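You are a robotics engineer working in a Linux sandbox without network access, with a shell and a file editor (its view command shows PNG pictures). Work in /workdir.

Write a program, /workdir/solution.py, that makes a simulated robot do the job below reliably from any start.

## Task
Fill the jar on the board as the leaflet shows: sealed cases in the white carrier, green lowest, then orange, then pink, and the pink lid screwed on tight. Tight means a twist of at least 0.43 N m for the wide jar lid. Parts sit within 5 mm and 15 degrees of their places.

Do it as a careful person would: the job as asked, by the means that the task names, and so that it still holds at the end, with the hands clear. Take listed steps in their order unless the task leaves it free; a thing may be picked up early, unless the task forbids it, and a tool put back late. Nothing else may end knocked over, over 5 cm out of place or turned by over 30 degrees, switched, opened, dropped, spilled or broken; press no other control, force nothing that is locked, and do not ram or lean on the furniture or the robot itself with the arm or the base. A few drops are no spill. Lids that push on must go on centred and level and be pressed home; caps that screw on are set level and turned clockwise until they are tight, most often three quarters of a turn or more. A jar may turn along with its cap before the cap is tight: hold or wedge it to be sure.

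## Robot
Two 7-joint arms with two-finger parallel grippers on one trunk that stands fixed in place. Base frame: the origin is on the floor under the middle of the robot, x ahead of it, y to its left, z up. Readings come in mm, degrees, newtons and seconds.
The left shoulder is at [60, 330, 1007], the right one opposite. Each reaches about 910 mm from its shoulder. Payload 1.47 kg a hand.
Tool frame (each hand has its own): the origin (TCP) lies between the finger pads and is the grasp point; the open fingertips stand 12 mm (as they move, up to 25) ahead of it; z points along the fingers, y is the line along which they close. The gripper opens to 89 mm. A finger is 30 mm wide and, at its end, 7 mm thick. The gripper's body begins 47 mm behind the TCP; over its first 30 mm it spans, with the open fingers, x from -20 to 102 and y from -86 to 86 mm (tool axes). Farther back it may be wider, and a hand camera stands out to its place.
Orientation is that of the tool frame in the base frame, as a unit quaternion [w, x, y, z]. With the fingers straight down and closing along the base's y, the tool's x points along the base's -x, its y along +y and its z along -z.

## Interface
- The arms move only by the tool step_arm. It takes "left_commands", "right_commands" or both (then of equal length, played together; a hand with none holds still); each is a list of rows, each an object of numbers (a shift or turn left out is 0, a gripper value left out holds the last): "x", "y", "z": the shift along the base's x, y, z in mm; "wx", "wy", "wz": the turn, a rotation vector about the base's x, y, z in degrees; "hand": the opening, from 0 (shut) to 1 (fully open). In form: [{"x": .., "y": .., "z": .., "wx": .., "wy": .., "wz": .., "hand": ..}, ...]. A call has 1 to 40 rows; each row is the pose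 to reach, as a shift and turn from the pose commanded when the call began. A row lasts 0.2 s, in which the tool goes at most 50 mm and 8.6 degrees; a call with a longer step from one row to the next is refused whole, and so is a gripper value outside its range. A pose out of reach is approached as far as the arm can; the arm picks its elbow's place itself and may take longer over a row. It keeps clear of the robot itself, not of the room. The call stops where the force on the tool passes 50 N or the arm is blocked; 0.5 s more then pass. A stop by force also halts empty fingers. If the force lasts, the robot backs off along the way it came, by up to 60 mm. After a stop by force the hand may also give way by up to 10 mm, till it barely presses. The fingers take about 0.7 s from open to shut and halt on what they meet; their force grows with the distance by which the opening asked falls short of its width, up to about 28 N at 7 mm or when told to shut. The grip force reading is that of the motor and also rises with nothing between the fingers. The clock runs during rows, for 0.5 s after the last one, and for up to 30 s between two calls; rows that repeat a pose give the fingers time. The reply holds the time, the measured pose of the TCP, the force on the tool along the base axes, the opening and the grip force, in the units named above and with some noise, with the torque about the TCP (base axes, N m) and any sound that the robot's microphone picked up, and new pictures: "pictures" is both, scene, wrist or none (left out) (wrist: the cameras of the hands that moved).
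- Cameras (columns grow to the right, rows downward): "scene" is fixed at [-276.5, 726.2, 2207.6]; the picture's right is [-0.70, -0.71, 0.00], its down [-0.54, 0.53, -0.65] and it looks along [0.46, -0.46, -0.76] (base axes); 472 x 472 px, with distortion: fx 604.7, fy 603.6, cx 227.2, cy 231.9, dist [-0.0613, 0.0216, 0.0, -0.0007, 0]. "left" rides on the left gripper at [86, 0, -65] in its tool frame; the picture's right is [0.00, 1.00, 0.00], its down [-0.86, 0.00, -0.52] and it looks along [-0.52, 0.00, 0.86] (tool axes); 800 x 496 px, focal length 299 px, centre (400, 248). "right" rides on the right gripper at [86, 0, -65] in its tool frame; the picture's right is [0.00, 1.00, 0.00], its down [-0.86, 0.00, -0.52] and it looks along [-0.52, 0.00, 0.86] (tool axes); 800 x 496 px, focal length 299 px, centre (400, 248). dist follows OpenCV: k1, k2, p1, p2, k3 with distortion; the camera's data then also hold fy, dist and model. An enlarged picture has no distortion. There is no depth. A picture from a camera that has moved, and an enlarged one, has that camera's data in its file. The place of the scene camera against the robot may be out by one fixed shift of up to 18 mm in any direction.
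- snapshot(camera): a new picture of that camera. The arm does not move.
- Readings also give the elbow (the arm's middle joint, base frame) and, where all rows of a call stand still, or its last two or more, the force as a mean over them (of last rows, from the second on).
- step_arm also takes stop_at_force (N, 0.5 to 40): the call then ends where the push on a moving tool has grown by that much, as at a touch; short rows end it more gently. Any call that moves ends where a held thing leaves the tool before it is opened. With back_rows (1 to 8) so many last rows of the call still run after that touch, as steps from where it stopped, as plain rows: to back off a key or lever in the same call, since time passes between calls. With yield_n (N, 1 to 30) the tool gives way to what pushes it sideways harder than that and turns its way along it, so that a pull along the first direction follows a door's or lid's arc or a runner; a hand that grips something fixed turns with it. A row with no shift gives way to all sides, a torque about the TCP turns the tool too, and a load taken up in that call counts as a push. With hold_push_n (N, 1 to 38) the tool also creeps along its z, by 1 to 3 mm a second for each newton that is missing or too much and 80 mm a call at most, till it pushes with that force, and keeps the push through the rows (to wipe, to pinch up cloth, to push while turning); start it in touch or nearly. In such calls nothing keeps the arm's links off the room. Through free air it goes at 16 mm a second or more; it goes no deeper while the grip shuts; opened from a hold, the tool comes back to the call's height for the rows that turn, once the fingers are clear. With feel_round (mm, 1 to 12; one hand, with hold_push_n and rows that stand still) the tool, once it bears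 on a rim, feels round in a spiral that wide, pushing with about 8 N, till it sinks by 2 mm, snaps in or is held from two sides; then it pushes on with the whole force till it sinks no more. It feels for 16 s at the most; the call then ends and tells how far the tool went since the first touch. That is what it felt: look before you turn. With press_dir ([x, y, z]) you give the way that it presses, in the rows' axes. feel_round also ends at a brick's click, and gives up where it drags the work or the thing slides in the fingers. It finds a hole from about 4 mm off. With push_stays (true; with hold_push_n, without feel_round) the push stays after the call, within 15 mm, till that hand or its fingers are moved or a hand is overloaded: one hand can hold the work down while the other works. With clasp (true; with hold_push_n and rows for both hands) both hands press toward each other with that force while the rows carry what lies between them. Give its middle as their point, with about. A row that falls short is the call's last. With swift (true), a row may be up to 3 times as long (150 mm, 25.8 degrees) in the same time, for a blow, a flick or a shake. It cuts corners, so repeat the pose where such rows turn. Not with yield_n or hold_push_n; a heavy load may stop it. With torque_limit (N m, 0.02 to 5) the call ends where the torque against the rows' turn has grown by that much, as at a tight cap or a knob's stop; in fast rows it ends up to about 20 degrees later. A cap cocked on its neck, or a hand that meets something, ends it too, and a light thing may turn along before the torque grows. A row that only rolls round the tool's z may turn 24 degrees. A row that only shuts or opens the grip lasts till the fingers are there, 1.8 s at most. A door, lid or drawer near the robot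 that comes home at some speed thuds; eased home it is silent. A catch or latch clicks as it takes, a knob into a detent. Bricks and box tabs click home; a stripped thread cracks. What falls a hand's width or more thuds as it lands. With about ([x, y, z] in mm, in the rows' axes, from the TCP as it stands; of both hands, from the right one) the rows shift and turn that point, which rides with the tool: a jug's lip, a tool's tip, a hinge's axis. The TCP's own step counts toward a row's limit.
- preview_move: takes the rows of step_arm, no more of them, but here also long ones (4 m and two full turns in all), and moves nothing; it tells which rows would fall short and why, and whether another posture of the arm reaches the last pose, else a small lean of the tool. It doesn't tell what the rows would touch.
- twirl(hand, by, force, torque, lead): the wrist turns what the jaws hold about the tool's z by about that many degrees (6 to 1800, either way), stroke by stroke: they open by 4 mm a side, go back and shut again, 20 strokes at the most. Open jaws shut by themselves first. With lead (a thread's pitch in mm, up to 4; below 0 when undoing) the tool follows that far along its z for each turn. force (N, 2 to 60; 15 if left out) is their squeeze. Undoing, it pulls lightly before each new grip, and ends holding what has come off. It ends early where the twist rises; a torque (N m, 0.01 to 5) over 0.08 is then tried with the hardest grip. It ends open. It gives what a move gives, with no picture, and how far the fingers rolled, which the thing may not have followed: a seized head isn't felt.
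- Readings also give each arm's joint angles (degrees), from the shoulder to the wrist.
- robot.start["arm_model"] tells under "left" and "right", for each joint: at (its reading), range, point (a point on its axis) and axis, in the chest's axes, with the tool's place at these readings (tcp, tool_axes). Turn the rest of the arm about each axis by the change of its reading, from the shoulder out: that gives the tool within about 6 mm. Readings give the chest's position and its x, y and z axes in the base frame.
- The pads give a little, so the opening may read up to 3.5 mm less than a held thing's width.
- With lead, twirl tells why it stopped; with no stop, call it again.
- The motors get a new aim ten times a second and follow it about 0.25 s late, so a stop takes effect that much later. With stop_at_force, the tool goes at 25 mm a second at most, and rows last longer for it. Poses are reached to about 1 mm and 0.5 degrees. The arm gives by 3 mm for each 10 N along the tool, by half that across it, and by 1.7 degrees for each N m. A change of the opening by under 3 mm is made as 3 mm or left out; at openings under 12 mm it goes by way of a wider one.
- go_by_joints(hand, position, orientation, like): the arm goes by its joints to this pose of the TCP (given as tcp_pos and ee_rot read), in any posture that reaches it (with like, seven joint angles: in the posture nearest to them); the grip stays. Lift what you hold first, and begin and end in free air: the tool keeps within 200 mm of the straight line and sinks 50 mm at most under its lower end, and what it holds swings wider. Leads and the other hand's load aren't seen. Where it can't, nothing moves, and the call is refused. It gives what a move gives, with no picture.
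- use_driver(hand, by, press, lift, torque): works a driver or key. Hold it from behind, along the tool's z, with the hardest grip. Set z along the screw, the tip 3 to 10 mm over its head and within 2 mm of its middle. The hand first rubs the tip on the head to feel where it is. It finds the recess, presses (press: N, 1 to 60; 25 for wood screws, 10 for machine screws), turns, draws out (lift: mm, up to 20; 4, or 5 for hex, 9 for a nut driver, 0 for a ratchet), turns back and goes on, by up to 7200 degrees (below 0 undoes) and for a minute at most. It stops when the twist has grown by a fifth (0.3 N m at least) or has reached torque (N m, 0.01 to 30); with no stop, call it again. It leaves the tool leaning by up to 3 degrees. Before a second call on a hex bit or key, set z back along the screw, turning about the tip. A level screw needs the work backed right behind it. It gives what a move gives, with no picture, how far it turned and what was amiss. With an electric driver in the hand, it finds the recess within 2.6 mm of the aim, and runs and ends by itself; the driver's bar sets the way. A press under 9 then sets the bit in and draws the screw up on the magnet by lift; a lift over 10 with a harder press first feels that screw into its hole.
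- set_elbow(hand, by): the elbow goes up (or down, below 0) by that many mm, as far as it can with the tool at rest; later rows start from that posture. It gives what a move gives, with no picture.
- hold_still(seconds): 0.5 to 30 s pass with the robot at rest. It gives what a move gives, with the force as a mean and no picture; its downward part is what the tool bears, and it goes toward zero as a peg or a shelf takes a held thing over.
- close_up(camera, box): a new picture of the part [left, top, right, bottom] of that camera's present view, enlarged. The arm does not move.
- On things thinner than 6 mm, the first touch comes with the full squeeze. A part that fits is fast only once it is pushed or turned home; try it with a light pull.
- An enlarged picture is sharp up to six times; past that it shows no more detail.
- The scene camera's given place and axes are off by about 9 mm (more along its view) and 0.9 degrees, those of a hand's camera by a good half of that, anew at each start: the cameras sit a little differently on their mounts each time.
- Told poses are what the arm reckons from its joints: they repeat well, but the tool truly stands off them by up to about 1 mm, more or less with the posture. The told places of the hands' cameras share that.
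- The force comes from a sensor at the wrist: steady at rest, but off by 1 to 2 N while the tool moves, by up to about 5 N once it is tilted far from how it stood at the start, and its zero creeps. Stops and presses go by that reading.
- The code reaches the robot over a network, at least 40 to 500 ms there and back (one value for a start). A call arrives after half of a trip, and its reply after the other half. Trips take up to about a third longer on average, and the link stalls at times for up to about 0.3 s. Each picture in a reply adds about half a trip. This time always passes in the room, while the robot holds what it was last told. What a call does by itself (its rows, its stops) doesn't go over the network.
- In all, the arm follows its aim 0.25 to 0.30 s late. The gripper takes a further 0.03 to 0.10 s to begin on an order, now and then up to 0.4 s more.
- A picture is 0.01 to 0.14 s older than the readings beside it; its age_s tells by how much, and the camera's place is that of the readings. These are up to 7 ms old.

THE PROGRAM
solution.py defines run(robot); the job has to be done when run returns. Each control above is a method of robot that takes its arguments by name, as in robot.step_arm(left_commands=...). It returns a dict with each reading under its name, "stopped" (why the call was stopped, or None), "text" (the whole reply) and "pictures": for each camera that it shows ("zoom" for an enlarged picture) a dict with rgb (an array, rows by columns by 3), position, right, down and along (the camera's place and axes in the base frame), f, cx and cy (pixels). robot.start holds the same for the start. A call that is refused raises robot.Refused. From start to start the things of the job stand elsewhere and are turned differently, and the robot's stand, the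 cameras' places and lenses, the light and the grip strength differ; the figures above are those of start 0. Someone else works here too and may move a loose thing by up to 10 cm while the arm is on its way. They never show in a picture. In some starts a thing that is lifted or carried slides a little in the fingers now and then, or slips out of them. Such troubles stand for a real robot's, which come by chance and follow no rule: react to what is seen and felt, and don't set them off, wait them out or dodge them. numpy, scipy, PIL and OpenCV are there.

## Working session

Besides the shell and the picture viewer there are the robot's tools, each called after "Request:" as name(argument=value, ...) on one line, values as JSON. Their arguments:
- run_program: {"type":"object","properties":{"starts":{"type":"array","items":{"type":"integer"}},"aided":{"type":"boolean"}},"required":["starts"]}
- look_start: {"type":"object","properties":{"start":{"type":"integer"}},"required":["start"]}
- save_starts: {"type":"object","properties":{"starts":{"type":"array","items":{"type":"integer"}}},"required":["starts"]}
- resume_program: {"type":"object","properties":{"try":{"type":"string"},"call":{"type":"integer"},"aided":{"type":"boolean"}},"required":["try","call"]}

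Start 0 reads:
time_s: 0.0
left_tcp_pos: [422.2, 190.1, 1028.2]
left_ee_rot: [0.002, 0.0, 1.0, 0.0]
left_ft_force: [0.0, 0.0, 0.0]
left_ft_torque: [0.0, 0.0, 0.0]
left_opening: 88.8
left_grip_force: 0.1
left_joint angles: [38.6, -18.3, -15.2, 124.8, -5.0, 72.8, -154.4]
left_elbow: [34.1, 367.8, 1301.2]
right_tcp_pos: [358.6, -155.9, 1113.5]
right_ee_rot: [0.0, 0.0, 1.0, 0.0]
right_ft_force: [0.0, 0.0, 0.0]
right_ft_torque: [0.0, 0.0, 0.0]
right_opening: 88.8
right_grip_force: 0.1
right_joint angles: [62.4, -27.8, -23.5, 116.6, -10.7, 89.3, -138.5]
right_elbow: [35.2, -422.8, 1289.1]
chest position: [0.1, -0.1, 1007.0]
chest axes: [[1.0, 0.0, 0.0], [0.0, 1.0, 0.0], [0.0, 0.0, 1.0]]
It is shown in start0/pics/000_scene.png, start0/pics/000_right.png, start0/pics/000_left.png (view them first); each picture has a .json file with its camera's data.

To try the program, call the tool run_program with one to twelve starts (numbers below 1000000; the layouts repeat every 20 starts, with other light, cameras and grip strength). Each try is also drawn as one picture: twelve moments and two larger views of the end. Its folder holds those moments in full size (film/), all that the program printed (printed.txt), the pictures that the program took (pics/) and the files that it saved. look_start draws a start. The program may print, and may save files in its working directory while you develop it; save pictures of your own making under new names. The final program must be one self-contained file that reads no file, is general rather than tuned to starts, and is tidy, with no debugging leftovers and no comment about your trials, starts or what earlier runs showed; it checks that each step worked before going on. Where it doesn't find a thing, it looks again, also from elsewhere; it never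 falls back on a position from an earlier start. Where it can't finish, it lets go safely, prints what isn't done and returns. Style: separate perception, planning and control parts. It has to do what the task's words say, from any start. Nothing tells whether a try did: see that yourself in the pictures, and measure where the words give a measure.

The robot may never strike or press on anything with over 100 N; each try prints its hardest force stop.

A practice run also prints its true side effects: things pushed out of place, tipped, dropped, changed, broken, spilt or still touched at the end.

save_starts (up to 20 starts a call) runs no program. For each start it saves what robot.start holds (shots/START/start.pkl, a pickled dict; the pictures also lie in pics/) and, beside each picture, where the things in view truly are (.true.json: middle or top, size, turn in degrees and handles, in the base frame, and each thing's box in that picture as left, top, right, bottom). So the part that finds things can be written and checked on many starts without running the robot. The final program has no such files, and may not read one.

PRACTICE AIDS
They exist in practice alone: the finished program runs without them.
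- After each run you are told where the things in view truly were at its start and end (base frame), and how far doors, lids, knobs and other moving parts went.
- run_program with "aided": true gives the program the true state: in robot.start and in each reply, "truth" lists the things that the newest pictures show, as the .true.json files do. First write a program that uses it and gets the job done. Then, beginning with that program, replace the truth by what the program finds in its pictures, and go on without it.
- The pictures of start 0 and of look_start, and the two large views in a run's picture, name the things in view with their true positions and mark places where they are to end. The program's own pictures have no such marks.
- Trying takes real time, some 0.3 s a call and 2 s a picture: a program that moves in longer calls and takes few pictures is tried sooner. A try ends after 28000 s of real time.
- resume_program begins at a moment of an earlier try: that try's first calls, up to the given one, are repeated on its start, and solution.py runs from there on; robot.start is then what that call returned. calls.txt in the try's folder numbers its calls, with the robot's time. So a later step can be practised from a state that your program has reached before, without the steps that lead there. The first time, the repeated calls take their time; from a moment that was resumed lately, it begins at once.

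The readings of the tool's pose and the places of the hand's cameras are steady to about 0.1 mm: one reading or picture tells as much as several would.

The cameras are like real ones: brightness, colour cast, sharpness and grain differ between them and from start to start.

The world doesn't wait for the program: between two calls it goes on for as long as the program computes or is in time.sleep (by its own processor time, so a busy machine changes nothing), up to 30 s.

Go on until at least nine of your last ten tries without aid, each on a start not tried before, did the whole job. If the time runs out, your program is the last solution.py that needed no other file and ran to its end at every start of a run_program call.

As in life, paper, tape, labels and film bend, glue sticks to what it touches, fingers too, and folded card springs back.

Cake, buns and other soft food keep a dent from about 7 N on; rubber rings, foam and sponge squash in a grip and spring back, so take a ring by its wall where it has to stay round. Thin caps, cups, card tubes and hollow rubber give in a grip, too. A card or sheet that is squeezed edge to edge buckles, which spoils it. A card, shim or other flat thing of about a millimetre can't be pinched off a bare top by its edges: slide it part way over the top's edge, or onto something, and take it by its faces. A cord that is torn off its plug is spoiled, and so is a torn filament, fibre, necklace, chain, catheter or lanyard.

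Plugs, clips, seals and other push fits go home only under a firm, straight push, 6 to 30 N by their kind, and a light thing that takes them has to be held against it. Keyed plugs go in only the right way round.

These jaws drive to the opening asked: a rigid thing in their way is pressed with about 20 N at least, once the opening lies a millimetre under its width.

```bash
cd /workdir; ls -laR . | head -60; for f in start0/pics/*.json; do echo $f; cat $f; echo; done; nproc; free -g; python3 -c "import cv2, scipy, numpy; print(cv2.__version__, scipy.__version__, numpy.__version__)"
```

```text
.:
total 16
drwxr-xr-x  4 agent agent 4096 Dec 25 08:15 .
drwxr-xr-x 22 root  root  4096 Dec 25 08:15 ..
drwxr-xr-x  2 agent agent 4096 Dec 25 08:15 pics
drwxr-xr-x  3 agent agent 4096 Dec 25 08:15 start0

./pics:
total 8
drwxr-xr-x 2 agent agent 4096 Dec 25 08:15 .
drwxr-xr-x 4 agent agent 4096 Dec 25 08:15 ..

./start0:
total 12
drwxr-xr-x 3 agent agent 4096 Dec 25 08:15 .
drwxr-xr-x 4 agent agent 4096 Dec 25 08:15 ..
drwxr-xr-x 2 agent agent 4096 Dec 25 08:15 pics

./start0/pics:
total 1336
drwxr-xr-x 2 agent agent   4096 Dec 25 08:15 .
drwxr-xr-x 3 agent agent   4096 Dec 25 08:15 ..
-rw-r--r-- 1 agent agent    195 Jan  1  1970 000_left.json
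-rw-r--r-- 1 agent agent 498066 Jan  1  1970 000_left.png
-rw-r--r-- 1 agent agent    195 Jan  1  1970 000_right.json
-rw-r--r-- 1 agent agent 534087 Jan  1  1970 000_right.png
-rw-r--r-- 1 agent agent    273 Jan  1  1970 000_scene.json
-rw-r--r-- 1 agent agent 309226 Jan  1  1970 000_scene.png
start0/pics/000_left.json
{"position": [336.1, 190.5, 1093.0], "right": [0.0011, 1.0, -0.0001], "down": [0.8541, -0.0009, 0.5202], "along": [0.5202, -0.0006, -0.8541], "f": 298.6, "cx": 400.0, "cy": 248.0, "age_s": 0.122}
start0/pics/000_right.json
{"position": [272.5, -155.9, 1178.3], "right": [0.0014, 1.0, 0.0001], "down": [0.8562, -0.0012, 0.5166], "along": [0.5166, -0.0006, -0.8562], "f": 298.6, "cx": 400.0, "cy": 248.0, "age_s": 0.115}
start0/pics/000_scene.json
{"position": [-276.5, 726.2, 2207.6], "right": [-0.7023, -0.7119, 0.0], "down": [-0.5396, 0.5323, -0.6523], "along": [0.4644, -0.4581, -0.758], "f": 604.7, "cx": 227.2, "cy": 231.9, "fy": 603.6, "dist": [-0.0613, 0.0216, 0.0, -0.0007, 0], "model": "radial", "age_s": 0.128}
2
               total        used        free      shared  buff/cache   available
Mem:               3           0           3           0           0           3
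Swap:              0           0           0
4.12.0 1.16.1 2.3.5
```

View /workdir/start0/pics/000_scene.png

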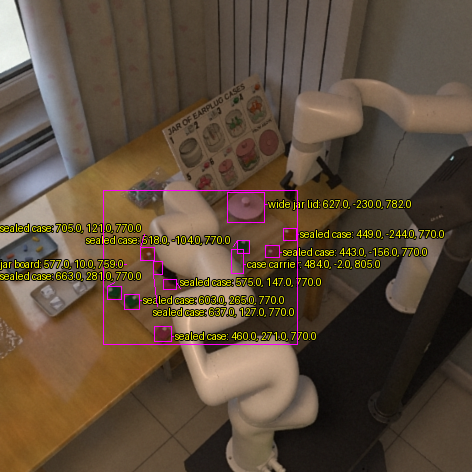

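View /workdir/start0/pics/000_right.png

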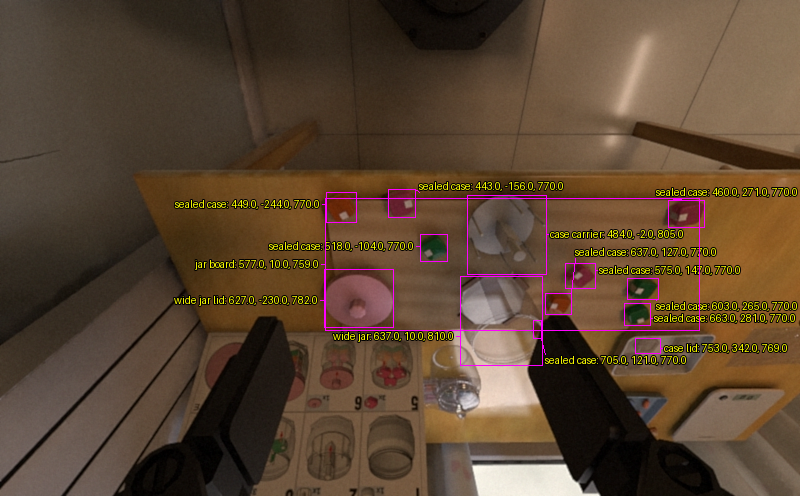

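View /workdir/start0/pics/000_left.png

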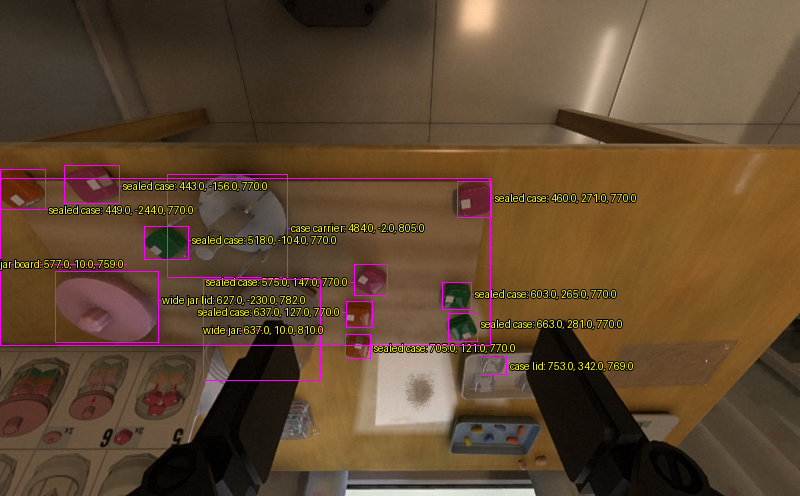

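Request:
save_starts(starts=[0,1,2,3,4,5,6,7,8,9,10,11,12,13,14,15,16,17,18,19])

```text
shots/0: start.pkl, pics/000_scene.true.json, pics/000_right.true.json, pics/000_left.true.json
shots/1: start.pkl, pics/000_scene.true.json, pics/000_right.true.json, pics/000_left.true.json
shots/2: start.pkl, pics/000_scene.true.json, pics/000_right.true.json, pics/000_left.true.json
shots/3: start.pkl, pics/000_scene.true.json, pics/000_right.true.json, pics/000_left.true.json
shots/4: start.pkl, pics/000_scene.true.json, pics/000_right.true.json, pics/000_left.true.json
shots/5: start.pkl, pics/000_scene.true.json, pics/000_right.true.json, pics/000_left.true.json
shots/6: start.pkl, pics/000_scene.true.json, pics/000_right.true.json, pics/000_left.true.json
shots/7: start.pkl, pics/000_scene.true.json, pics/000_right.true.json, pics/000_left.true.json
shots/8: start.pkl, pics/000_scene.true.json, pics/000_right.true.json, pics/000_left.true.json
shots/9: start.pkl, pics/000_scene.true.json, pics/000_right.true.json, pics/000_left.true.json
shots/10: start.pkl, pics/000_scene.true.json, pics/000_right.true.json, pics/000_left.true.json
shots/11: start.pkl, pics/000_scene.true.json, pics/000_right.true.json, pics/000_left.true.json
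shots/12: start.pkl, pics/000_scene.true.json, pics/000_right.true.json, pics/000_left.true.json
shots/13: start.pkl, pics/000_scene.true.json, pics/000_right.true.json, pics/000_left.true.json
shots/14: start.pkl, pics/000_scene.true.json, pics/000_right.true.json, pics/000_left.true.json
shots/15: start.pkl, pics/000_scene.true.json, pics/000_right.true.json, pics/000_left.true.json
shots/16: start.pkl, pics/000_scene.true.json, pics/000_right.true.json, pics/000_left.true.json
shots/17: start.pkl, pics/000_scene.true.json, pics/000_right.true.json, pics/000_left.true.json
shots/18: start.pkl, pics/000_scene.true.json, pics/000_right.true.json, pics/000_left.true.json
shots/19: start.pkl, pics/000_scene.true.json, pics/000_right.true.json, pics/000_left.true.json
```

```bash
cd /workdir; ls -R shots/0; cat shots/0/pics/000_right.true.json; echo; python3 -c "
import pickle
d=pickle.load(open('shots/0/start.pkl','rb'))
for k,v in d.items():
    if k=='pictures':
        for c,p in v.items(): print(c,{a:(b if a!='rgb' else b.shape) for a,b in p.items()})
    else: print(k,':',v)
"
```

```text
shots/0:
pics
start.pkl

shots/0/pics:
000_left.json
000_left.png
000_left.true.json
000_right.json
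000_right.png
000_right.true.json
000_scene.json
000_scene.png
000_scene.true.json
{"time_s": 0.0, "things": [{"name": "case carrier", "centre": [484.0, -2.0, 805.0], "size": [101.0, 101.0, 89.0], "yaw": -87.0, "tilt": 0, "foot_top_z": [761.0, 850.0], "box": [467, 195, 546, 274]}, {"name": "sealed case", "centre": [603.0, 265.0, 770.0], "size": [35.0, 35.0, 18.0], "yaw": -7.0, "tilt": 0, "foot_top_z": [761.0, 779.0], "box": [627, 278, 658, 299]}, {"name": "sealed case", "centre": [663.0, 281.0, 770.0], "size": [35.0, 35.0, 18.0], "yaw": 120.0, "tilt": 0, "foot_top_z": [761.0, 779.0], "box": [624, 303, 650, 325]}, {"name": "sealed case", "centre": [518.0, -104.0, 770.0], "size": [35.0, 35.0, 18.0], "yaw": 33.0, "tilt": 0, "foot_top_z": [761.0, 779.0], "box": [420, 234, 447, 261]}, {"name": "sealed case", "centre": [705.0, 121.0, 770.0], "size": [35.0, 35.0, 18.0], "yaw": -103.0, "tilt": 0, "foot_top_z": [761.0, 779.0], "box": [533, 320, 541, 338]}, {"name": "sealed case", "centre": [637.0, 127.0, 770.0], "size": [35.0, 35.0, 18.0], "yaw": -7.0, "tilt": 0, "foot_top_z": [761.0, 779.0], "box": [545, 293, 571, 314]}, {"name": "sealed case", "centre": [449.0, -244.0, 770.0], "size": [35.0, 35.0, 18.0], "yaw": 116.0, "tilt": 0, "foot_top_z": [761.0, 779.0], "box": [326, 192, 356, 222]}, {"name": "sealed case", "centre": [575.0, 147.0, 770.0], "size": [35.0, 35.0, 18.0], "yaw": -35.0, "tilt": 0, "foot_top_z": [761.0, 779.0], "box": [565, 263, 595, 288]}, {"name": "sealed case", "centre": [443.0, -156.0, 770.0], "size": [35.0, 35.0, 18.0], "yaw": -166.0, "tilt": 0, "foot_top_z": [761.0, 779.0], "box": [388, 189, 415, 217]}, {"name": "sealed case", "centre": [460.0, 271.0, 770.0], "size": [35.0, 35.0, 18.0], "yaw": 12.0, "tilt": 0, "foot_top_z": [761.0, 779.0], "box": [668, 200,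 704, 227]}, {"name": "wide jar lid", "centre": [627.0, -230.0, 782.0], "size": [120.0, 120.0, 42.0], "yaw": 69.0, "tilt": 0, "foot_top_z": [761.0, 803.0], "box": [324, 269, 393, 327]}, {"name": "jar board", "centre": [577.0, 10.0, 759.0], "size": [560.0, 270.0, 18.0], "yaw": -90.0, "tilt": 0, "foot_top_z": [750.0, 768.0], "box": [325, 198, 699, 330]}, {"name": "wide jar", "centre": [637.0, 10.0, 810.0], "size": [126.0, 126.0, 98.0], "yaw": -90.0, "tilt": 0, "foot_top_z": [761.0, 859.0], "box": [460, 276, 542, 365]}, {"name": "case lid", "centre": [753.0, 342.0, 769.0], "handles": [[735.0, 344.0, 766.0]], "moves": "turns", "axis": [0.1, 0.99, 0.0], "pivot": [771.0, 340.0, 764.0], "now": -0.0, "shut_open": [0.0, 170.0], "box": [635, 338, 660, 353]}]}
stopped : None
text : time_s: 0.0
left_tcp_pos: [422.2, 190.1, 1028.2]
left_ee_rot: [0.002, 0.0, 1.0, 0.0]
left_ft_force: [0.0, 0.0, 0.0]
left_ft_torque: [0.0, 0.0, 0.0]
left_opening: 88.8
left_grip_force: 0.1
left_joint angles: [38.6, -18.3, -15.2, 124.8, -5.0, 72.8, -154.4]
left_elbow: [34.1, 367.8, 1301.2]
right_tcp_pos: [358.6, -155.9, 1113.5]
right_ee_rot: [0.0, 0.0, 1.0, 0.0]
right_ft_force: [0.0, 0.0, 0.0]
right_ft_torque: [0.0, 0.0, 0.0]
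right_opening: 88.8
right_grip_force: 0.1
right_joint angles: [62.4, -27.8, -23.5, 116.6, -10.7, 89.3, -138.5]
right_elbow: [35.2, -422.8, 1289.1]
chest position: [0.1, -0.1, 1007.0]
chest axes: [[1.0, 0.0, 0.0], [0.0, 1.0, 0.0], [0.0, 0.0, 1.0]]
time_s : 0.0
left_tcp_pos : [422.2, 190.1, 1028.2]
left_ee_rot : [0.002, 0.0, 1.0, 0.0]
left_ft_force : [0.0, 0.0, 0.0]
left_ft_torque : [0.0, 0.0, 0.0]
left_opening : 88.8
left_grip_force : 0.1
left_joint angles : [38.6, -18.3, -15.2, 124.8, -5.0, 72.8, -154.4]
left_elbow : [34.1, 367.8, 1301.2]
right_tcp_pos : [358.6, -155.9, 1113.5]
right_ee_rot : [0.0, 0.0, 1.0, 0.0]
right_ft_force : [0.0, 0.0, 0.0]
right_ft_torque : [0.0, 0.0, 0.0]
right_opening : 88.8
right_grip_force : 0.1
right_joint angles : [62.4, -27.8, -23.5, 116.6, -10.7, 89.3, -138.5]
right_elbow : [35.2, -422.8, 1289.1]
chest position : [0.1, -0.1, 1007.0]
chest axes : [[1.0, 0.0, 0.0], [0.0, 1.0, 0.0], [0.0, 0.0, 1.0]]
scene {'position': array([-276.5,  726.2, 2207.6]), 'right': array([-0.7023, -0.7119,  0.    ]), 'down': array([-0.5396,  0.5323, -0.6523]), 'along': array([ 0.4644, -0.4581, -0.758 ]), 'f': 604.7, 'cx': 227.2, 'cy': 231.9, 'fy': 603.6, 'dist': array([-0.0613,  0.0216,  0.    , -0.0007,  0.    ]), 'model': 'radial', 'age_s': 0.128, 'rgb': (472, 472, 3)}
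right {'position': array([ 272.5, -155.9, 1178.3]), 'right': array([1.4e-03, 1.0e+00, 1.0e-04]), 'down': array([ 0.8562, -0.0012,  0.5166]), 'along': array([ 5.166e-01, -6.000e-04, -8.562e-01]), 'f': 298.6, 'cx': 400.0, 'cy': 248.0, 'age_s': 0.115, 'rgb': (496, 800, 3)}
left {'position': array([ 336.1,  190.5, 1093. ]), 'right': array([ 1.1e-03,  1.0e+00, -1.0e-04]), 'down': array([ 0.8541, -0.0009,  0.5202]), 'along': array([ 5.202e-01, -6.000e-04, -8.541e-01]), 'f': 298.6, 'cx': 400.0, 'cy': 248.0, 'age_s': 0.122, 'rgb': (496, 800, 3)}
arm_model : {'left': {'at': [38.64, -18.29, -15.22, 124.76, -5.04, 72.84, -154.39], 'range': [[-175.0, 175.0], [-116.0, 118.0], [-175.0, 175.0], [-3.0, 181.0], [-175.0, 175.0], [-95.0, 178.0], [-175.0, 175.0]], 'point': [[60.0, 330.0, 0.0], [60.0, 330.0, 0.0], [-11.8, 387.4, 278.2], [34.3, 368.2, 294.1], [353.0, 222.9, 267.8], [353.0, 222.9, 267.8], [421.8, 190.1, 171.0]], 'axis': [[0.0, 0.0, -1.0], [0.6244, 0.7811, 0.0], [0.2452, -0.196, -0.9495], [0.4077, 0.9094, -0.0824], [-0.8624, 0.4132, 0.2925], [0.4325, 0.9016, 0.0016], [-0.0032, -0.0002, 1.0]], 'slides': [False, False, False, False, False, False, False], 'tcp': [422.3, 190.1, 21.2], 'tool_axes': [[-1.0, 0.0004, -0.0032], [0.0004, 1.0, 0.0002], [0.0032, 0.0002, -1.0]]}, 'right': {'at': [62.37, -27.78, -23.48, 116.56, -10.66, 89.26, -138.47], 'range': [[-175.0, 175.0], [-116.0, 118.0], [-175.0, 175.0], [-3.0, 181.0], [-175.0, 175.0], [-95.0, 178.0], [-175.0, 175.0]], 'point': [[60.0, -330.0, 0.0], [60.0, -330.0, 0.0], [-3.3, -451.0, 259.2], [35.0, -422.9, 281.7], [301.8, -206.1, 353.3], [301.8, -206.1, 353.3], [358.6, -155.8, 256.2]], 'axis': [[0.0, 0.0, 1.0], [-0.886, 0.4637, 0.0], [-0.2161, -0.4129, 0.8848], [-0.6491, 0.7377, 0.1857], [0.749, 0.6625, -0.0133], [-0.6625, 0.7491, 0.0007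], [-0.0008, 0.0002, -1.0]], 'slides': [False, False, False, False, False, False, False], 'tcp': [358.5, -155.7, 106.4], 'tool_axes': [[-1.0, 0.0008, 0.0008], [0.0008, 1.0, 0.0002], [-0.0008, 0.0002, -1.0]]}}
```

```bash
cd /workdir; python3 -c "
import json,pickle
for s in range(20):
    d=pickle.load(open(f'shots/{s}/start.pkl','rb'))
    th={}
    for c in ['scene','left','right']:
        for t in json.load(open(f'shots/{s}/pics/000_{c}.true.json'))['things']:
            th[(t['name'],tuple(t['centre']))]=t
    print('==',s,d['left_tcp_pos'],d['left_ee_rot'],d['right_tcp_pos'],d['right_ee_rot'],d['chest position'],d['pictures']['scene']['position'])
    for k,t in sorted(th.items()):
        print('   ',t['name'],t['centre'],t.get('size'),t.get('yaw'))
"
python3 -c "
from PIL import Image
W=Image.new('RGB',(472*5,472*4))
for s in range(20):
    W.paste(Image.open(f'/workdir/shots/{s}/pics/000_scene.png'),(472*(s%5),472*(s//5)))
W.save('/tmp/scenes.png')
"
```

```text
== 0 [422.2, 190.1, 1028.2] [0.002, 0.0, 1.0, 0.0] [358.6, -155.9, 1113.5] [0.0, 0.0, 1.0, 0.0] [0.1, -0.1, 1007.0] [-276.5  726.2 2207.6]
    case carrier [484.0, -2.0, 805.0] [101.0, 101.0, 89.0] -87.0
    case lid [753.0, 342.0, 769.0] None None
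    jar board [577.0, 10.0, 759.0] [560.0, 270.0, 18.0] -90.0
    sealed case [443.0, -156.0, 770.0] [35.0, 35.0, 18.0] -166.0
    sealed case [449.0, -244.0, 770.0] [35.0, 35.0, 18.0] 116.0
    sealed case [460.0, 271.0, 770.0] [35.0, 35.0, 18.0] 12.0
    sealed case [518.0, -104.0, 770.0] [35.0, 35.0, 18.0] 33.0
    sealed case [575.0, 147.0, 770.0] [35.0, 35.0, 18.0] -35.0
    sealed case [603.0, 265.0, 770.0] [35.0, 35.0, 18.0] -7.0
    sealed case [637.0, 127.0, 770.0] [35.0, 35.0, 18.0] -7.0
    sealed case [663.0, 281.0, 770.0] [35.0, 35.0, 18.0] 120.0
    sealed case [705.0, 121.0, 770.0] [35.0, 35.0, 18.0] -103.0
    wide jar [637.0, 10.0, 810.0] [126.0, 126.0, 98.0] -90.0
    wide jar lid [627.0, -230.0, 782.0] [120.0, 120.0, 42.0] 69.0
== 1 [449.5, 108.9, 1045.3] [0.0, 0.001, 1.0, 0.0] [410.0, -215.1, 1079.5] [0.002, -0.001, 1.0, 0.001] [-0.1, -0.1, 1007.0] [ 1.5000e+00 -1.5340e+02  2.1346e+03]
    case carrier [455.0, -40.0, 805.0] [101.0, 101.0, 89.0] -60.0
    case lid [703.0, 292.0, 769.0] None None
    jar board [527.0, -40.0, 759.0] [560.0, 270.0, 18.0] -90.0
    jar lid [755.0, -98.0, 859.0] [79.0, 79.0, 44.0] -160.0
    sealed case [384.0, -243.0, 767.0] [35.0, 35.0, 18.0] -71.0
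    sealed case [445.0, 198.0, 770.0] [35.0, 35.0, 18.0] -145.0
    sealed case [472.0, -169.0, 770.0] [35.0, 35.0, 18.0] -30.0
    sealed case [484.0, -239.0, 770.0] [35.0, 35.0, 18.0] -163.0
    sealed case [509.0, 191.0, 770.0] [35.0, 35.0, 18.0] 110.0
    sealed case [536.0, 83.0, 770.0] [35.0, 35.0, 18.0] -18.0
    sealed case [603.0, 219.0, 770.0] [35.0, 35.0, 18.0] -123.0
    sealed case [650.0, 57.0, 770.0] [35.0, 35.0, 18.0] 81.0
    sealed case [678.0, 139.0, 764.0] [35.0, 35.0, 18.0] 89.0
    spare case [703.0, 292.0, 759.0] [35.0, 35.0, 10.0] -96.0
    wide jar [587.0, -40.0, 810.0] [126.0, 126.0, 98.0] -90.0
    wide jar lid [585.0, -225.0, 782.0] [120.0, 120.0, 42.0] -90.0
== 2 [444.7, 129.7, 1048.3] [0.0, 0.0, 1.0, 0.001] [334.6, -203.0, 1126.0] [-0.001, 0.0, 1.0, -0.001] [0.0, 0.0, 1006.9] [  -8.4   -7.  1475. ]
    case carrier [305.0, -40.0, 805.0] [101.0, 101.0, 89.0] -60.0
    case lid [553.0, 292.0, 769.0] None None
    jar board [377.0, -40.0, 759.0] [560.0, 270.0, 18.0] -90.0
    jar lid [605.0, -98.0, 859.0] [79.0, 79.0, 44.0] -160.0
    sealed case [244.0, 232.0, 770.0] [35.0, 35.0, 18.0] -176.0
    sealed case [250.0, -270.0, 770.0] [35.0, 35.0, 18.0] 55.0
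    sealed case [302.0, -174.0, 770.0] [35.0, 35.0, 18.0] -80.0
    sealed case [305.0, 120.0, 770.0] [35.0, 35.0, 18.0] 88.0
    sealed case [390.0, 74.0, 770.0] [35.0, 35.0, 18.0] -93.0
    sealed case [404.0, -151.0, 770.0] [35.0, 35.0, 18.0] -37.0
    sealed case [413.0, 238.0, 770.0] [35.0, 35.0, 18.0] 17.0
    sealed case [483.0, 63.0, 770.0] [35.0, 35.0, 18.0] -178.0
    sealed case [521.0, 141.0, 767.0] [35.0, 35.0, 18.0] -69.0
    spare case [553.0, 292.0, 759.0] [35.0, 35.0, 10.0] -96.0
    wide jar [437.0, -40.0, 810.0] [126.0, 126.0, 98.0] -90.0
    wide jar lid [407.0, -303.0, 782.0] [120.0, 120.0, 42.0] -87.0
== 3 [411.9, 210.3, 1059.4] [0.0, 0.002, 1.0, 0.0] [377.1, -105.7, 1072.6] [0.001, 0.001, 1.0, 0.0] [-0.1, 0.1, 1007.0] [ -31.6 -301.  2139.3]
    case carrier [312.0, 87.0, 805.0] [101.0, 101.0, 89.0] 89.0
    case lid [603.0, 392.0, 769.0] None None
    jar board [427.0, 60.0, 759.0] [560.0, 270.0, 18.0] -90.0
    jar lid [655.0, 2.0, 859.0] [79.0, 79.0, 44.0] -160.0
    sealed case [276.0, -55.0, 765.0] [35.0, 35.0, 18.0] -79.0
    sealed case [284.0, 194.0, 767.0] [35.0, 35.0, 18.0] 125.0
    sealed case [384.0, -14.0, 770.0] [35.0, 35.0, 18.0] -46.0
    sealed case [413.0, 172.0, 770.0] [35.0, 35.0, 18.0] 108.0
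    sealed case [421.0, -88.0, 770.0] [35.0, 35.0, 18.0] -178.0
    sealed case [425.0, 241.0, 770.0] [35.0, 35.0, 18.0] -141.0
    sealed case [478.0, 353.0, 765.0] [35.0, 35.0, 18.0] 109.0
    sealed case [487.0, -94.0, 770.0] [35.0, 35.0, 18.0] 163.0
    sealed case [501.0, 232.0, 770.0] [35.0, 35.0, 18.0] 52.0
    spare case [603.0, 392.0, 759.0] [35.0, 35.0, 10.0] -96.0
    wide jar [487.0, 60.0, 810.0] [126.0, 126.0, 98.0] -90.0
    wide jar lid [455.0, -231.0, 780.0] [120.0, 120.0, 42.0] 97.0
== 4 [366.0, 141.8, 1120.0] [0.001, -0.001, 1.0, -0.001] [358.1, -158.6, 1113.3] [0.0, 0.0, 1.0, 0.0] [-0.1, -0.1, 1007.2] [  29.2  756.5 1180.7]
    case carrier [355.0, 10.0, 805.0] [101.0, 101.0, 89.0] -60.0
    jar board [427.0, 10.0, 759.0] [560.0, 270.0, 18.0] -90.0
    jar leaflet [670.0, -325.0, 883.0] [420.0, 193.0, 265.0] -90.0
    jar lid [655.0, -48.0, 859.0] [79.0, 79.0, 44.0] -160.0
    sealed case [283.0, -188.0, 766.0] [35.0, 35.0, 18.0] -34.0
    sealed case [305.0, -265.0, 770.0] [35.0, 35.0, 18.0] 141.0
    sealed case [309.0, 188.0, 770.0] [35.0, 35.0, 18.0] 94.0
    sealed case [334.0, 245.0, 770.0] [35.0, 35.0, 18.0] -110.0
    sealed case [377.0, -243.0, 770.0] [35.0, 35.0, 18.0] -113.0
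    sealed case [444.0, 238.0, 770.0] [35.0, 35.0, 18.0] -63.0
    sealed case [448.0, 155.0, 770.0] [35.0, 35.0, 18.0] -158.0
    sealed case [506.0, 182.0, 770.0] [35.0, 35.0, 18.0] -96.0
    sealed case [509.0, 283.0, 770.0] [35.0, 35.0, 18.0] -47.0
    wide jar [487.0, 10.0, 810.0] [126.0, 126.0, 98.0] -90.0
    wide jar lid [485.0, -175.0, 782.0] [120.0, 120.0, 42.0] -90.0
== 5 [411.6, 211.4, 1070.9] [-0.001, 0.0, 1.0, 0.001] [424.7, -183.3, 1075.7] [0.001, 0.001, 1.0, 0.0] [0.1, -0.0, 1007.0] [ -20.5    8.2 1462.8]
    case carrier [305.0, 60.0, 805.0] [101.0, 101.0, 89.0] -60.0
    case lid [553.0, 392.0, 769.0] None None
    jar board [377.0, 60.0, 759.0] [560.0, 270.0, 18.0] -90.0
    jar leaflet [620.0, -275.0, 883.0] [420.0, 193.0, 265.0] -90.0
    jar lid [605.0, 2.0, 859.0] [79.0, 79.0, 44.0] -160.0
    sealed case [282.0, -201.0, 770.0] [35.0, 35.0, 18.0] 58.0
    sealed case [284.0, 215.0, 770.0] [35.0, 35.0, 18.0] -141.0
    sealed case [318.0, -100.0, 770.0] [35.0, 35.0, 18.0] 66.0
    sealed case [343.0, 192.0, 770.0] [35.0, 35.0, 18.0] 0.0
    sealed case [378.0, 339.0, 770.0] [35.0, 35.0, 18.0] 78.0
    sealed case [414.0, 215.0, 770.0] [35.0, 35.0, 18.0] -5.0
    sealed case [476.0, 174.0, 770.0] [35.0, 35.0, 18.0] -82.0
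    sealed case [478.0, -43.0, 770.0] [35.0, 35.0, 18.0] -89.0
    sealed case [496.0, 310.0, 770.0] [35.0, 35.0, 18.0] 92.0
    wide jar [437.0, 60.0, 810.0] [126.0, 126.0, 98.0] -90.0
    wide jar lid [419.0, -226.0, 781.0] [120.0, 120.0, 42.0] -116.0
== 6 [484.7, 84.5, 1046.1] [0.0, 0.0, 1.0, 0.0] [428.2, -319.1, 1033.9] [0.001, 0.0, 1.0, 0.0] [-0.1, -0.0, 1006.8] [ -14.5 -203.6 2151.7]
    case carrier [355.0, 10.0, 805.0] [101.0, 101.0, 89.0] -60.0
    jar board [427.0, 10.0, 759.0] [560.0, 270.0, 18.0] -90.0
    jar leaflet [670.0, -325.0, 883.0] [420.0, 193.0, 265.0] -90.0
    jar lid [655.0, -48.0, 859.0] [79.0, 79.0, 44.0] -160.0
    knobbed jar [655.0, -48.0, 800.0] [99.0, 99.0, 100.0] -160.0
    sealed case [295.0, -115.0, 770.0] [35.0, 35.0, 18.0] -175.0
    sealed case [304.0, -170.0, 770.0] [35.0, 35.0, 18.0] 15.0
    sealed case [315.0, 192.0, 770.0] [35.0, 35.0, 18.0] 104.0
    sealed case [352.0, -100.0, 770.0] [35.0, 35.0, 18.0] -98.0
    sealed case [361.0, -266.0, 770.0] [35.0, 35.0, 18.0] -4.0
    sealed case [466.0, 109.0, 770.0] [35.0, 35.0, 18.0] 176.0
    sealed case [499.0, 302.0, 765.0] [35.0, 35.0, 18.0] -90.0
    sealed case [523.0, 110.0, 770.0] [35.0, 35.0, 18.0] 36.0
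    sealed case [551.0, 261.0, 770.0] [35.0, 35.0, 18.0] 1.0
    wide jar [487.0, 10.0, 810.0] [126.0, 126.0, 98.0] -90.0
    wide jar lid [476.0, -195.0, 782.0] [120.0, 120.0, 42.0] 82.0
== 7 [361.4, 149.8, 1097.9] [0.0, 0.001, 1.0, 0.0] [376.4, -108.7, 1085.9] [0.0, 0.0, 1.0, 0.0] [-0.0, 0.0, 1006.9] [ -18.8 -269.5 2140.1]
    case carrier [344.0, 89.0, 805.0] [101.0, 101.0, 89.0] 83.0
    jar board [427.0, 60.0, 759.0] [560.0, 270.0, 18.0] -90.0
    jar leaflet [670.0, -275.0, 883.0] [420.0, 193.0, 265.0] -90.0
    jar lid [655.0, 2.0, 859.0] [79.0, 79.0, 44.0] -160.0
    knobbed jar [655.0, 2.0, 800.0] [99.0, 99.0, 100.0] -160.0
    sealed case [280.0, -133.0, 765.0] [35.0, 35.0, 18.0] 176.0
    sealed case [283.0, 187.0, 766.0] [35.0, 35.0, 18.0] -118.0
    sealed case [295.0, 248.0, 770.0] [35.0, 35.0, 18.0] -175.0
    sealed case [352.0, -50.0, 770.0] [35.0, 35.0, 18.0] -98.0
    sealed case [352.0, 295.0, 770.0] [35.0, 35.0, 18.0] -113.0
    sealed case [353.0, -206.0, 770.0] [35.0, 35.0, 18.0] 9.0
    sealed case [423.0, 207.0, 770.0] [35.0, 35.0, 18.0] 65.0
    sealed case [433.0, 337.0, 770.0] [35.0, 35.0, 18.0] 27.0
    sealed case [576.0, 218.0, 765.0] [35.0, 35.0, 18.0] -165.0
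    wide jar [487.0, 60.0, 810.0] [126.0, 126.0, 98.0] -90.0
    wide jar lid [446.0, -174.0, 782.0] [120.0, 120.0, 42.0] -1.0
== 8 [443.5, 132.3, 1017.2] [0.0, 0.0, 1.0, 0.0] [405.2, -278.4, 1057.3] [0.0, 0.002, 1.0, -0.001] [-0.1, 0.1, 1007.1] [  54.9 -233.2 1813.3]
    case carrier [266.0, -9.0, 805.0] [101.0, 101.0, 89.0] -5.0
    jar board [377.0, 10.0, 759.0] [560.0, 270.0, 18.0] -90.0
    jar leaflet [620.0, -325.0, 883.0] [420.0, 193.0, 265.0] -90.0
    jar lid [605.0, -48.0, 859.0] [79.0, 79.0, 44.0] -160.0
    knobbed jar [605.0, -48.0, 800.0] [99.0, 99.0, 100.0] -160.0
    sealed case [229.0, 153.0, 765.0] [35.0, 35.0, 18.0] 177.0
    sealed case [247.0, -254.0, 770.0] [35.0, 35.0, 18.0] 120.0
    sealed case [268.0, -136.0, 770.0] [35.0, 35.0, 18.0] 77.0
    sealed case [302.0, -230.0, 770.0] [35.0, 35.0, 18.0] -93.0
    sealed case [330.0, 259.0, 770.0] [35.0, 35.0, 18.0] 129.0
    sealed case [355.0, 163.0, 770.0] [35.0, 35.0, 18.0] 99.0
    sealed case [430.0, 173.0, 770.0] [35.0, 35.0, 18.0] -156.0
    sealed case [457.0, 266.0, 770.0] [35.0, 35.0, 18.0] -38.0
    sealed case [524.0, 201.0, 766.0] [35.0, 35.0, 18.0] -42.0
    wide jar [437.0, 10.0, 810.0] [126.0, 126.0, 98.0] -90.0
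    wide jar lid [420.0, -203.0, 782.0] [120.0, 120.0, 42.0] -19.0
== 9 [389.8, 34.3, 1061.1] [-0.001, 0.001, 1.0, 0.0] [343.4, -310.8, 1115.1] [0.0, 0.002, 1.0, 0.001] [-0.2, -0.0, 1007.0] [ -22.1   -4.8 1461.2]
    case carrier [305.0, -40.0, 805.0] [101.0, 101.0, 89.0] -60.0
    jar board [377.0, -40.0, 759.0] [560.0, 270.0, 18.0] -90.0
    jar leaflet [620.0, -375.0, 883.0] [420.0, 193.0, 265.0] -90.0
    jar lid [605.0, -98.0, 859.0] [79.0, 79.0, 44.0] -160.0
    knobbed jar [605.0, -98.0, 800.0] [99.0, 99.0, 100.0] -160.0
    sealed case [230.0, 209.0, 766.0] [35.0, 35.0, 18.0] 46.0
    sealed case [232.0, -268.0, 766.0] [35.0, 35.0, 18.0] -18.0
    sealed case [312.0, -183.0, 770.0] [35.0, 35.0, 18.0] -91.0
    sealed case [324.0, -311.0, 770.0] [35.0, 35.0, 18.0] 17.0
    sealed case [366.0, 157.0, 770.0] [35.0, 35.0, 18.0] 3.0
    sealed case [386.0, 68.0, 770.0] [35.0, 35.0, 18.0] 165.0
    sealed case [459.0, 130.0, 770.0] [35.0, 35.0, 18.0] -163.0
    sealed case [490.0, 194.0, 770.0] [35.0, 35.0, 18.0] -10.0
    sealed case [524.0, 69.0, 766.0] [35.0, 35.0, 18.0] 118.0
    wide jar [437.0, -40.0, 810.0] [126.0, 126.0, 98.0] -90.0
    wide jar lid [435.0, -225.0, 782.0] [120.0, 120.0, 42.0] -90.0
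== 10 [436.0, 156.3, 1028.5] [0.0, -0.001, 1.0, 0.0] [351.7, -171.8, 1124.5] [0.0, -0.001, 1.0, 0.0] [0.1, -0.2, 1007.1] [  -2.7 -294.3 2152.9]
    case carrier [344.0, -36.0, 805.0] [101.0, 101.0, 89.0] -21.0
    case lid [603.0, 342.0, 769.0] None None
    jar board [427.0, 10.0, 759.0] [560.0, 270.0, 18.0] -90.0
    jar lid [655.0, -48.0, 859.0] [79.0, 79.0, 44.0] -160.0
    sealed case [285.0, -147.0, 767.0] [35.0, 35.0, 18.0] -44.0
    sealed case [299.0, 163.0, 770.0] [35.0, 35.0, 18.0] 118.0
    sealed case [310.0, -210.0, 770.0] [35.0, 35.0, 18.0] -168.0
    sealed case [320.0, -282.0, 765.0] [35.0, 35.0, 18.0] -90.0
    sealed case [403.0, 150.0, 770.0] [35.0, 35.0, 18.0] -146.0
    sealed case [419.0, 217.0, 770.0] [35.0, 35.0, 18.0] -68.0
    sealed case [500.0, 263.0, 770.0] [35.0, 35.0, 18.0] -142.0
    sealed case [549.0, 197.0, 770.0] [35.0, 35.0, 18.0] 90.0
    sealed case [556.0, 120.0, 770.0] [35.0, 35.0, 18.0] -17.0
    spare case [603.0, 342.0, 759.0] [35.0, 35.0, 10.0] -96.0
    wide jar [487.0, 10.0, 810.0] [126.0, 126.0, 98.0] -90.0
    wide jar lid [459.0, -233.0, 782.0] [120.0, 120.0, 42.0] -170.0
== 11 [411.2, 211.4, 1066.8] [0.0, 0.003, 1.0, 0.001] [422.2, -188.3, 1058.7] [0.0, -0.001, 1.0, 0.0] [-0.1, -0.0, 1006.9] [ 248.2   92.3 1799.2]
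    case carrier [556.0, -18.0, 805.0] [101.0, 101.0, 89.0] 176.0
    jar board [627.0, -40.0, 759.0] [560.0, 270.0, 18.0] -90.0
    sealed case [482.0, 111.0, 766.0] [35.0, 35.0, 18.0] 90.0
    sealed case [493.0, -159.0, 770.0] [35.0, 35.0, 18.0] -164.0
    sealed case [512.0, -241.0, 770.0] [35.0, 35.0, 18.0] -80.0
    sealed case [591.0, 80.0, 770.0] [35.0, 35.0, 18.0] 96.0
    sealed case [609.0, 230.0, 770.0] [35.0, 35.0, 18.0] -113.0
    sealed case [648.0, 102.0, 770.0] [35.0, 35.0, 18.0] -104.0
    sealed case [704.0, 228.0, 770.0] [35.0, 35.0, 18.0] 156.0
    sealed case [713.0, 145.0, 770.0] [35.0, 35.0, 18.0] -165.0
    sealed case [737.0, 66.0, 770.0] [35.0, 35.0, 18.0] -82.0
    wide jar [687.0, -40.0, 810.0] [126.0, 126.0, 98.0] -90.0
    wide jar lid [676.0, -208.0, 782.0] [120.0, 120.0, 42.0] -63.0
== 12 [430.4, 169.7, 1064.9] [0.001, 0.001, 1.0, 0.0] [432.3, -164.4, 1048.0] [0.0, 0.001, 1.0, 0.0] [-0.1, 0.1, 1006.8] [ -45.7  687.6 1262.9]
    case carrier [355.0, 10.0, 805.0] [101.0, 101.0, 89.0] -60.0
    jar board [427.0, 10.0, 759.0] [560.0, 270.0, 18.0] -90.0
    jar leaflet [670.0, -325.0, 883.0] [420.0, 193.0, 265.0] -90.0
    jar lid [655.0, -48.0, 859.0] [79.0, 79.0, 44.0] -160.0
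    knobbed jar [655.0, -48.0, 800.0] [99.0, 99.0, 100.0] -160.0
    sealed case [282.0, -129.0, 766.0] [35.0, 35.0, 18.0] 147.0
    sealed case [314.0, 255.0, 770.0] [35.0, 35.0, 18.0] 53.0
    sealed case [354.0, 121.0, 770.0] [35.0, 35.0, 18.0] -118.0
    sealed case [419.0, 123.0, 770.0] [35.0, 35.0, 18.0] 79.0
    sealed case [427.0, 270.0, 770.0] [35.0, 35.0, 18.0] 140.0
    sealed case [449.0, -278.0, 767.0] [35.0, 35.0, 18.0] -106.0
    sealed case [458.0, 181.0, 770.0] [35.0, 35.0, 18.0] -156.0
    sealed case [544.0, 156.0, 770.0] [35.0, 35.0, 18.0] -139.0
    sealed case [558.0, 220.0, 770.0] [35.0, 35.0, 18.0] -25.0
    wide jar [487.0, 10.0, 810.0] [126.0, 126.0, 98.0] -90.0
    wide jar lid [485.0, -175.0, 782.0] [120.0, 120.0, 42.0] -90.0
== 13 [382.6, 82.8, 1073.8] [0.001, 0.001, 1.0, -0.001] [408.1, -218.3, 1073.3] [0.0, 0.0, 1.0, 0.0] [-0.1, 0.1, 1007.1] [ -22.5 -325.1 2138.9]
    case carrier [405.0, -40.0, 805.0] [101.0, 101.0, 89.0] -60.0
    jar board [477.0, -40.0, 759.0] [560.0, 270.0, 18.0] -90.0
    jar leaflet [720.0, -375.0, 883.0] [420.0, 193.0, 265.0] -90.0
    jar lid [705.0, -98.0, 859.0] [79.0, 79.0, 44.0] -160.0
    knobbed jar [705.0, -98.0, 800.0] [99.0, 99.0, 100.0] -160.0
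    sealed case [331.0, 121.0, 766.0] [35.0, 35.0, 18.0] 55.0
    sealed case [351.0, 251.0, 765.0] [35.0, 35.0, 18.0] 180.0
    sealed case [365.0, -158.0, 770.0] [35.0, 35.0, 18.0] 155.0
    sealed case [419.0, -294.0, 770.0] [35.0, 35.0, 18.0] 132.0
    sealed case [428.0, -150.0, 770.0] [35.0, 35.0, 18.0] 32.0
    sealed case [474.0, 94.0, 770.0] [35.0, 35.0, 18.0] -28.0
    sealed case [487.0, 161.0, 770.0] [35.0, 35.0, 18.0] -52.0
    sealed case [507.0, 239.0, 770.0] [35.0, 35.0, 18.0] 164.0
    sealed case [558.0, 169.0, 770.0] [35.0, 35.0, 18.0] -53.0
    wide jar [537.0, -40.0, 810.0] [126.0, 126.0, 98.0] -90.0
    wide jar lid [531.0, -263.0, 782.0] [120.0, 120.0, 42.0] -2.0
== 14 [325.9, 217.1, 1126.7] [-0.001, 0.001, 1.0, 0.0] [378.4, -100.5, 1070.5] [0.0, 0.0, 1.0, 0.0] [-0.0, 0.0, 1006.9] [ -41.4  795.4 1165.8]
    case carrier [305.0, 60.0, 805.0] [101.0, 101.0, 89.0] -60.0
    jar board [377.0, 60.0, 759.0] [560.0, 270.0, 18.0] -90.0
    jar leaflet [620.0, -275.0, 883.0] [420.0, 193.0, 265.0] -90.0
    jar lid [605.0, 2.0, 859.0] [79.0, 79.0, 44.0] -160.0
    knobbed jar [605.0, 2.0, 800.0] [99.0, 99.0, 100.0] -160.0
    sealed case [233.0, 313.0, 767.0] [35.0, 35.0, 18.0] -37.0
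    sealed case [244.0, -159.0, 770.0] [35.0, 35.0, 18.0] -103.0
    sealed case [267.0, 239.0, 770.0] [35.0, 35.0, 18.0] -120.0
    sealed case [302.0, -50.0, 770.0] [35.0, 35.0, 18.0] -98.0
    sealed case [331.0, 332.0, 770.0] [35.0, 35.0, 18.0] 22.0
    sealed case [349.0, -233.0, 765.0] [35.0, 35.0, 18.0] 63.0
    sealed case [359.0, 245.0, 770.0] [35.0, 35.0, 18.0] -53.0
    sealed case [462.0, 194.0, 770.0] [35.0, 35.0, 18.0] 177.0
    sealed case [524.0, 260.0, 766.0] [35.0, 35.0, 18.0] -24.0
    wide jar [437.0, 60.0, 810.0] [126.0, 126.0, 98.0] -90.0
    wide jar lid [435.0, -125.0, 782.0] [120.0, 120.0, 42.0] -90.0
== 15 [454.3, 663.3, 1024.7] [0.0, 0.0, 1.0, 0.0] [435.5, -244.7, 1125.7] [0.0, 0.002, 1.0, 0.001] [-0.0, 0.1, 1007.0] [ 189.5    6.5 1972.9]
    case carrier [505.0, 10.0, 805.0] [101.0, 101.0, 89.0] -60.0
    sealed case [431.0, -230.0, 766.0] [35.0, 35.0, 18.0] -113.0
    sealed case [461.0, 187.0, 770.0] [35.0, 35.0, 18.0] -95.0
    sealed case [530.0, -122.0, 770.0] [35.0, 35.0, 18.0] -144.0
    sealed case [572.0, 190.0, 770.0] [35.0, 35.0, 18.0] -175.0
    sealed case [594.0, -105.0, 770.0] [35.0, 35.0, 18.0] 132.0
    sealed case [657.0, 286.0, 770.0] [35.0, 35.0, 18.0] -116.0
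    sealed case [691.0, -129.0, 770.0] [35.0, 35.0, 18.0] -98.0
    sealed case [708.0, 220.0, 770.0] [35.0, 35.0, 18.0] 144.0
    sealed case [724.0, 135.0, 765.0] [35.0, 35.0, 18.0] 13.0
    spare zip bag [777.0, 653.0, 751.0] None None
    wide jar lid [625.0, -261.0, 782.0] [120.0, 120.0, 42.0] -118.0
== 16 [435.1, 157.2, 1029.5] [0.0, 0.001, 1.0, 0.001] [436.1, -256.4, 1051.4] [0.0, 0.001, 1.0, 0.0] [0.2, -0.2, 1007.0] [-3.2500e+01  1.0000e+00  1.4531e+03]
    case carrier [279.0, -37.0, 805.0] [101.0, 101.0, 89.0] 20.0
    case lid [553.0, 292.0, 769.0] None None
    jar leaflet [620.0, -375.0, 883.0] [420.0, 193.0, 265.0] -90.0
    jar lid [605.0, -98.0, 859.0] [79.0, 79.0, 44.0] -160.0
    sealed case [231.0, 87.0, 766.0] [35.0, 35.0, 18.0] 132.0
    sealed case [296.0, 212.0, 770.0] [35.0, 35.0, 18.0] 153.0
    sealed case [307.0, -300.0, 770.0] [35.0, 35.0, 18.0] -152.0
    sealed case [376.0, 90.0, 770.0] [35.0, 35.0, 18.0] -167.0
    sealed case [381.0, -166.0, 770.0] [35.0, 35.0, 18.0] -74.0
    sealed case [387.0, 188.0, 770.0] [35.0, 35.0, 18.0] 44.0
    sealed case [461.0, 60.0, 770.0] [35.0, 35.0, 18.0] -170.0
    sealed case [480.0, 253.0, 765.0] [35.0, 35.0, 18.0] -1.0
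    sealed case [482.0, 147.0, 770.0] [35.0, 35.0, 18.0] 170.0
    spare case [553.0, 292.0, 759.0] [35.0, 35.0, 10.0] -96.0
    wide jar [437.0, -40.0, 810.0] [126.0, 126.0, 98.0] -90.0
    wide jar lid [433.0, -289.0, 782.0] [120.0, 120.0, 42.0] -164.0
== 17 [424.3, 183.8, 1029.8] [0.0, -0.001, 1.0, 0.0] [372.3, -121.7, 1089.0] [0.0, 0.0, 1.0, 0.0] [0.2, 0.1, 1006.8] [  68.4 -296.4 1789.2]
    case carrier [355.0, 60.0, 805.0] [101.0, 101.0, 89.0] -60.0
    case lid [603.0, 392.0, 769.0] None None
    jar board [427.0, 60.0, 759.0] [560.0, 270.0, 18.0] -90.0
    jar lid [655.0, 2.0, 859.0] [79.0, 79.0, 44.0] -160.0
    knobbed jar [655.0, 2.0, 800.0] [99.0, 99.0, 100.0] -160.0
    sealed case [280.0, -120.0, 765.0] [35.0, 35.0, 18.0] -167.0
    sealed case [314.0, -62.0, 770.0] [35.0, 35.0, 18.0] 75.0
    sealed case [373.0, 220.0, 770.0] [35.0, 35.0, 18.0] 78.0
    sealed case [379.0, 279.0, 770.0] [35.0, 35.0, 18.0] -62.0
    sealed case [438.0, 202.0, 770.0] [35.0, 35.0, 18.0] 30.0
    sealed case [453.0, 298.0, 770.0] [35.0, 35.0, 18.0] 128.0
    sealed case [491.0, -76.0, 770.0] [35.0, 35.0, 18.0] 90.0
    sealed case [523.0, 310.0, 770.0] [35.0, 35.0, 18.0] -72.0
    sealed case [560.0, 248.0, 770.0] [35.0, 35.0, 18.0] -96.0
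    wide jar [487.0, 60.0, 810.0] [126.0, 126.0, 98.0] -90.0
    wide jar lid [475.0, -233.0, 780.0] [120.0, 120.0, 42.0] 135.0
== 18 [389.2, 249.4, 1095.4] [0.0, 0.002, 1.0, 0.0] [376.8, -108.2, 1100.2] [0.001, 0.001, 1.0, 0.0] [-0.0, 0.0, 1007.0] [-136.6  483.3 1555.4]
    case carrier [355.0, 60.0, 805.0] [101.0, 101.0, 89.0] -60.0
    case lid [603.0, 392.0, 769.0] None None
    jar board [427.0, 60.0, 759.0] [560.0, 270.0, 18.0] -90.0
    jar lid [655.0, 2.0, 859.0] [79.0, 79.0, 44.0] -160.0
    sealed case [282.0, -72.0, 766.0] [35.0, 35.0, 18.0] 25.0
    sealed case [296.0, 275.0, 770.0] [35.0, 35.0, 18.0] 15.0
    sealed case [303.0, -213.0, 770.0] [35.0, 35.0, 18.0] 133.0
    sealed case [331.0, 350.0, 766.0] [35.0, 35.0, 18.0] 33.0
    sealed case [391.0, 240.0, 770.0] [35.0, 35.0, 18.0] 59.0
    sealed case [420.0, 336.0, 770.0] [35.0, 35.0, 18.0] 162.0
    sealed case [455.0, 185.0, 770.0] [35.0, 35.0, 18.0] 126.0
    sealed case [485.0, 319.0, 770.0] [35.0, 35.0, 18.0] 122.0
    sealed case [575.0, 236.0, 765.0] [35.0, 35.0, 18.0] 19.0
    spare case [603.0, 392.0, 759.0] [35.0, 35.0, 10.0] -96.0
    wide jar [487.0, 60.0, 810.0] [126.0, 126.0, 98.0] -90.0
    wide jar lid [456.0, -163.0, 782.0] [120.0, 120.0, 42.0] 162.0
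== 19 [528.7, 43.4, 1029.7] [0.0, 0.0, 1.0, 0.0] [418.2, -393.9, 1050.4] [0.0, 0.001, 1.0, 0.0] [-0.0, 0.0, 1007.1] [   2.4  271.2 1685.2]
    case carrier [305.0, -90.0, 805.0] [101.0, 101.0, 89.0] -60.0
    case lid [553.0, 242.0, 769.0] None None
    jar leaflet [620.0, -425.0, 883.0] [420.0, 193.0, 265.0] -90.0
    jar lid [605.0, -148.0, 859.0] [79.0, 79.0, 44.0] -160.0
    knobbed jar [605.0, -148.0, 800.0] [99.0, 99.0, 100.0] -160.0
    sealed case [230.0, 123.0, 765.0] [35.0, 35.0, 18.0] -3.0
    sealed case [231.0, -201.0, 765.0] [35.0, 35.0, 18.0] 90.0
    sealed case [308.0, 156.0, 770.0] [35.0, 35.0, 18.0] 136.0
    sealed case [309.0, -211.0, 770.0] [35.0, 35.0, 18.0] -82.0
    sealed case [315.0, 82.0, 770.0] [35.0, 35.0, 18.0] 84.0
    sealed case [387.0, 162.0, 770.0] [35.0, 35.0, 18.0] 123.0
    sealed case [393.0, 27.0, 770.0] [35.0, 35.0, 18.0] -45.0
    sealed case [461.0, 21.0, 770.0] [35.0, 35.0, 18.0] 119.0
    sealed case [478.0, -228.0, 770.0] [35.0, 35.0, 18.0] 12.0
    wide jar [437.0, -90.0, 810.0] [126.0, 126.0, 98.0] -90.0
    wide jar lid [427.0, -357.0, 782.0] [120.0, 120.0, 42.0] -10.0
```

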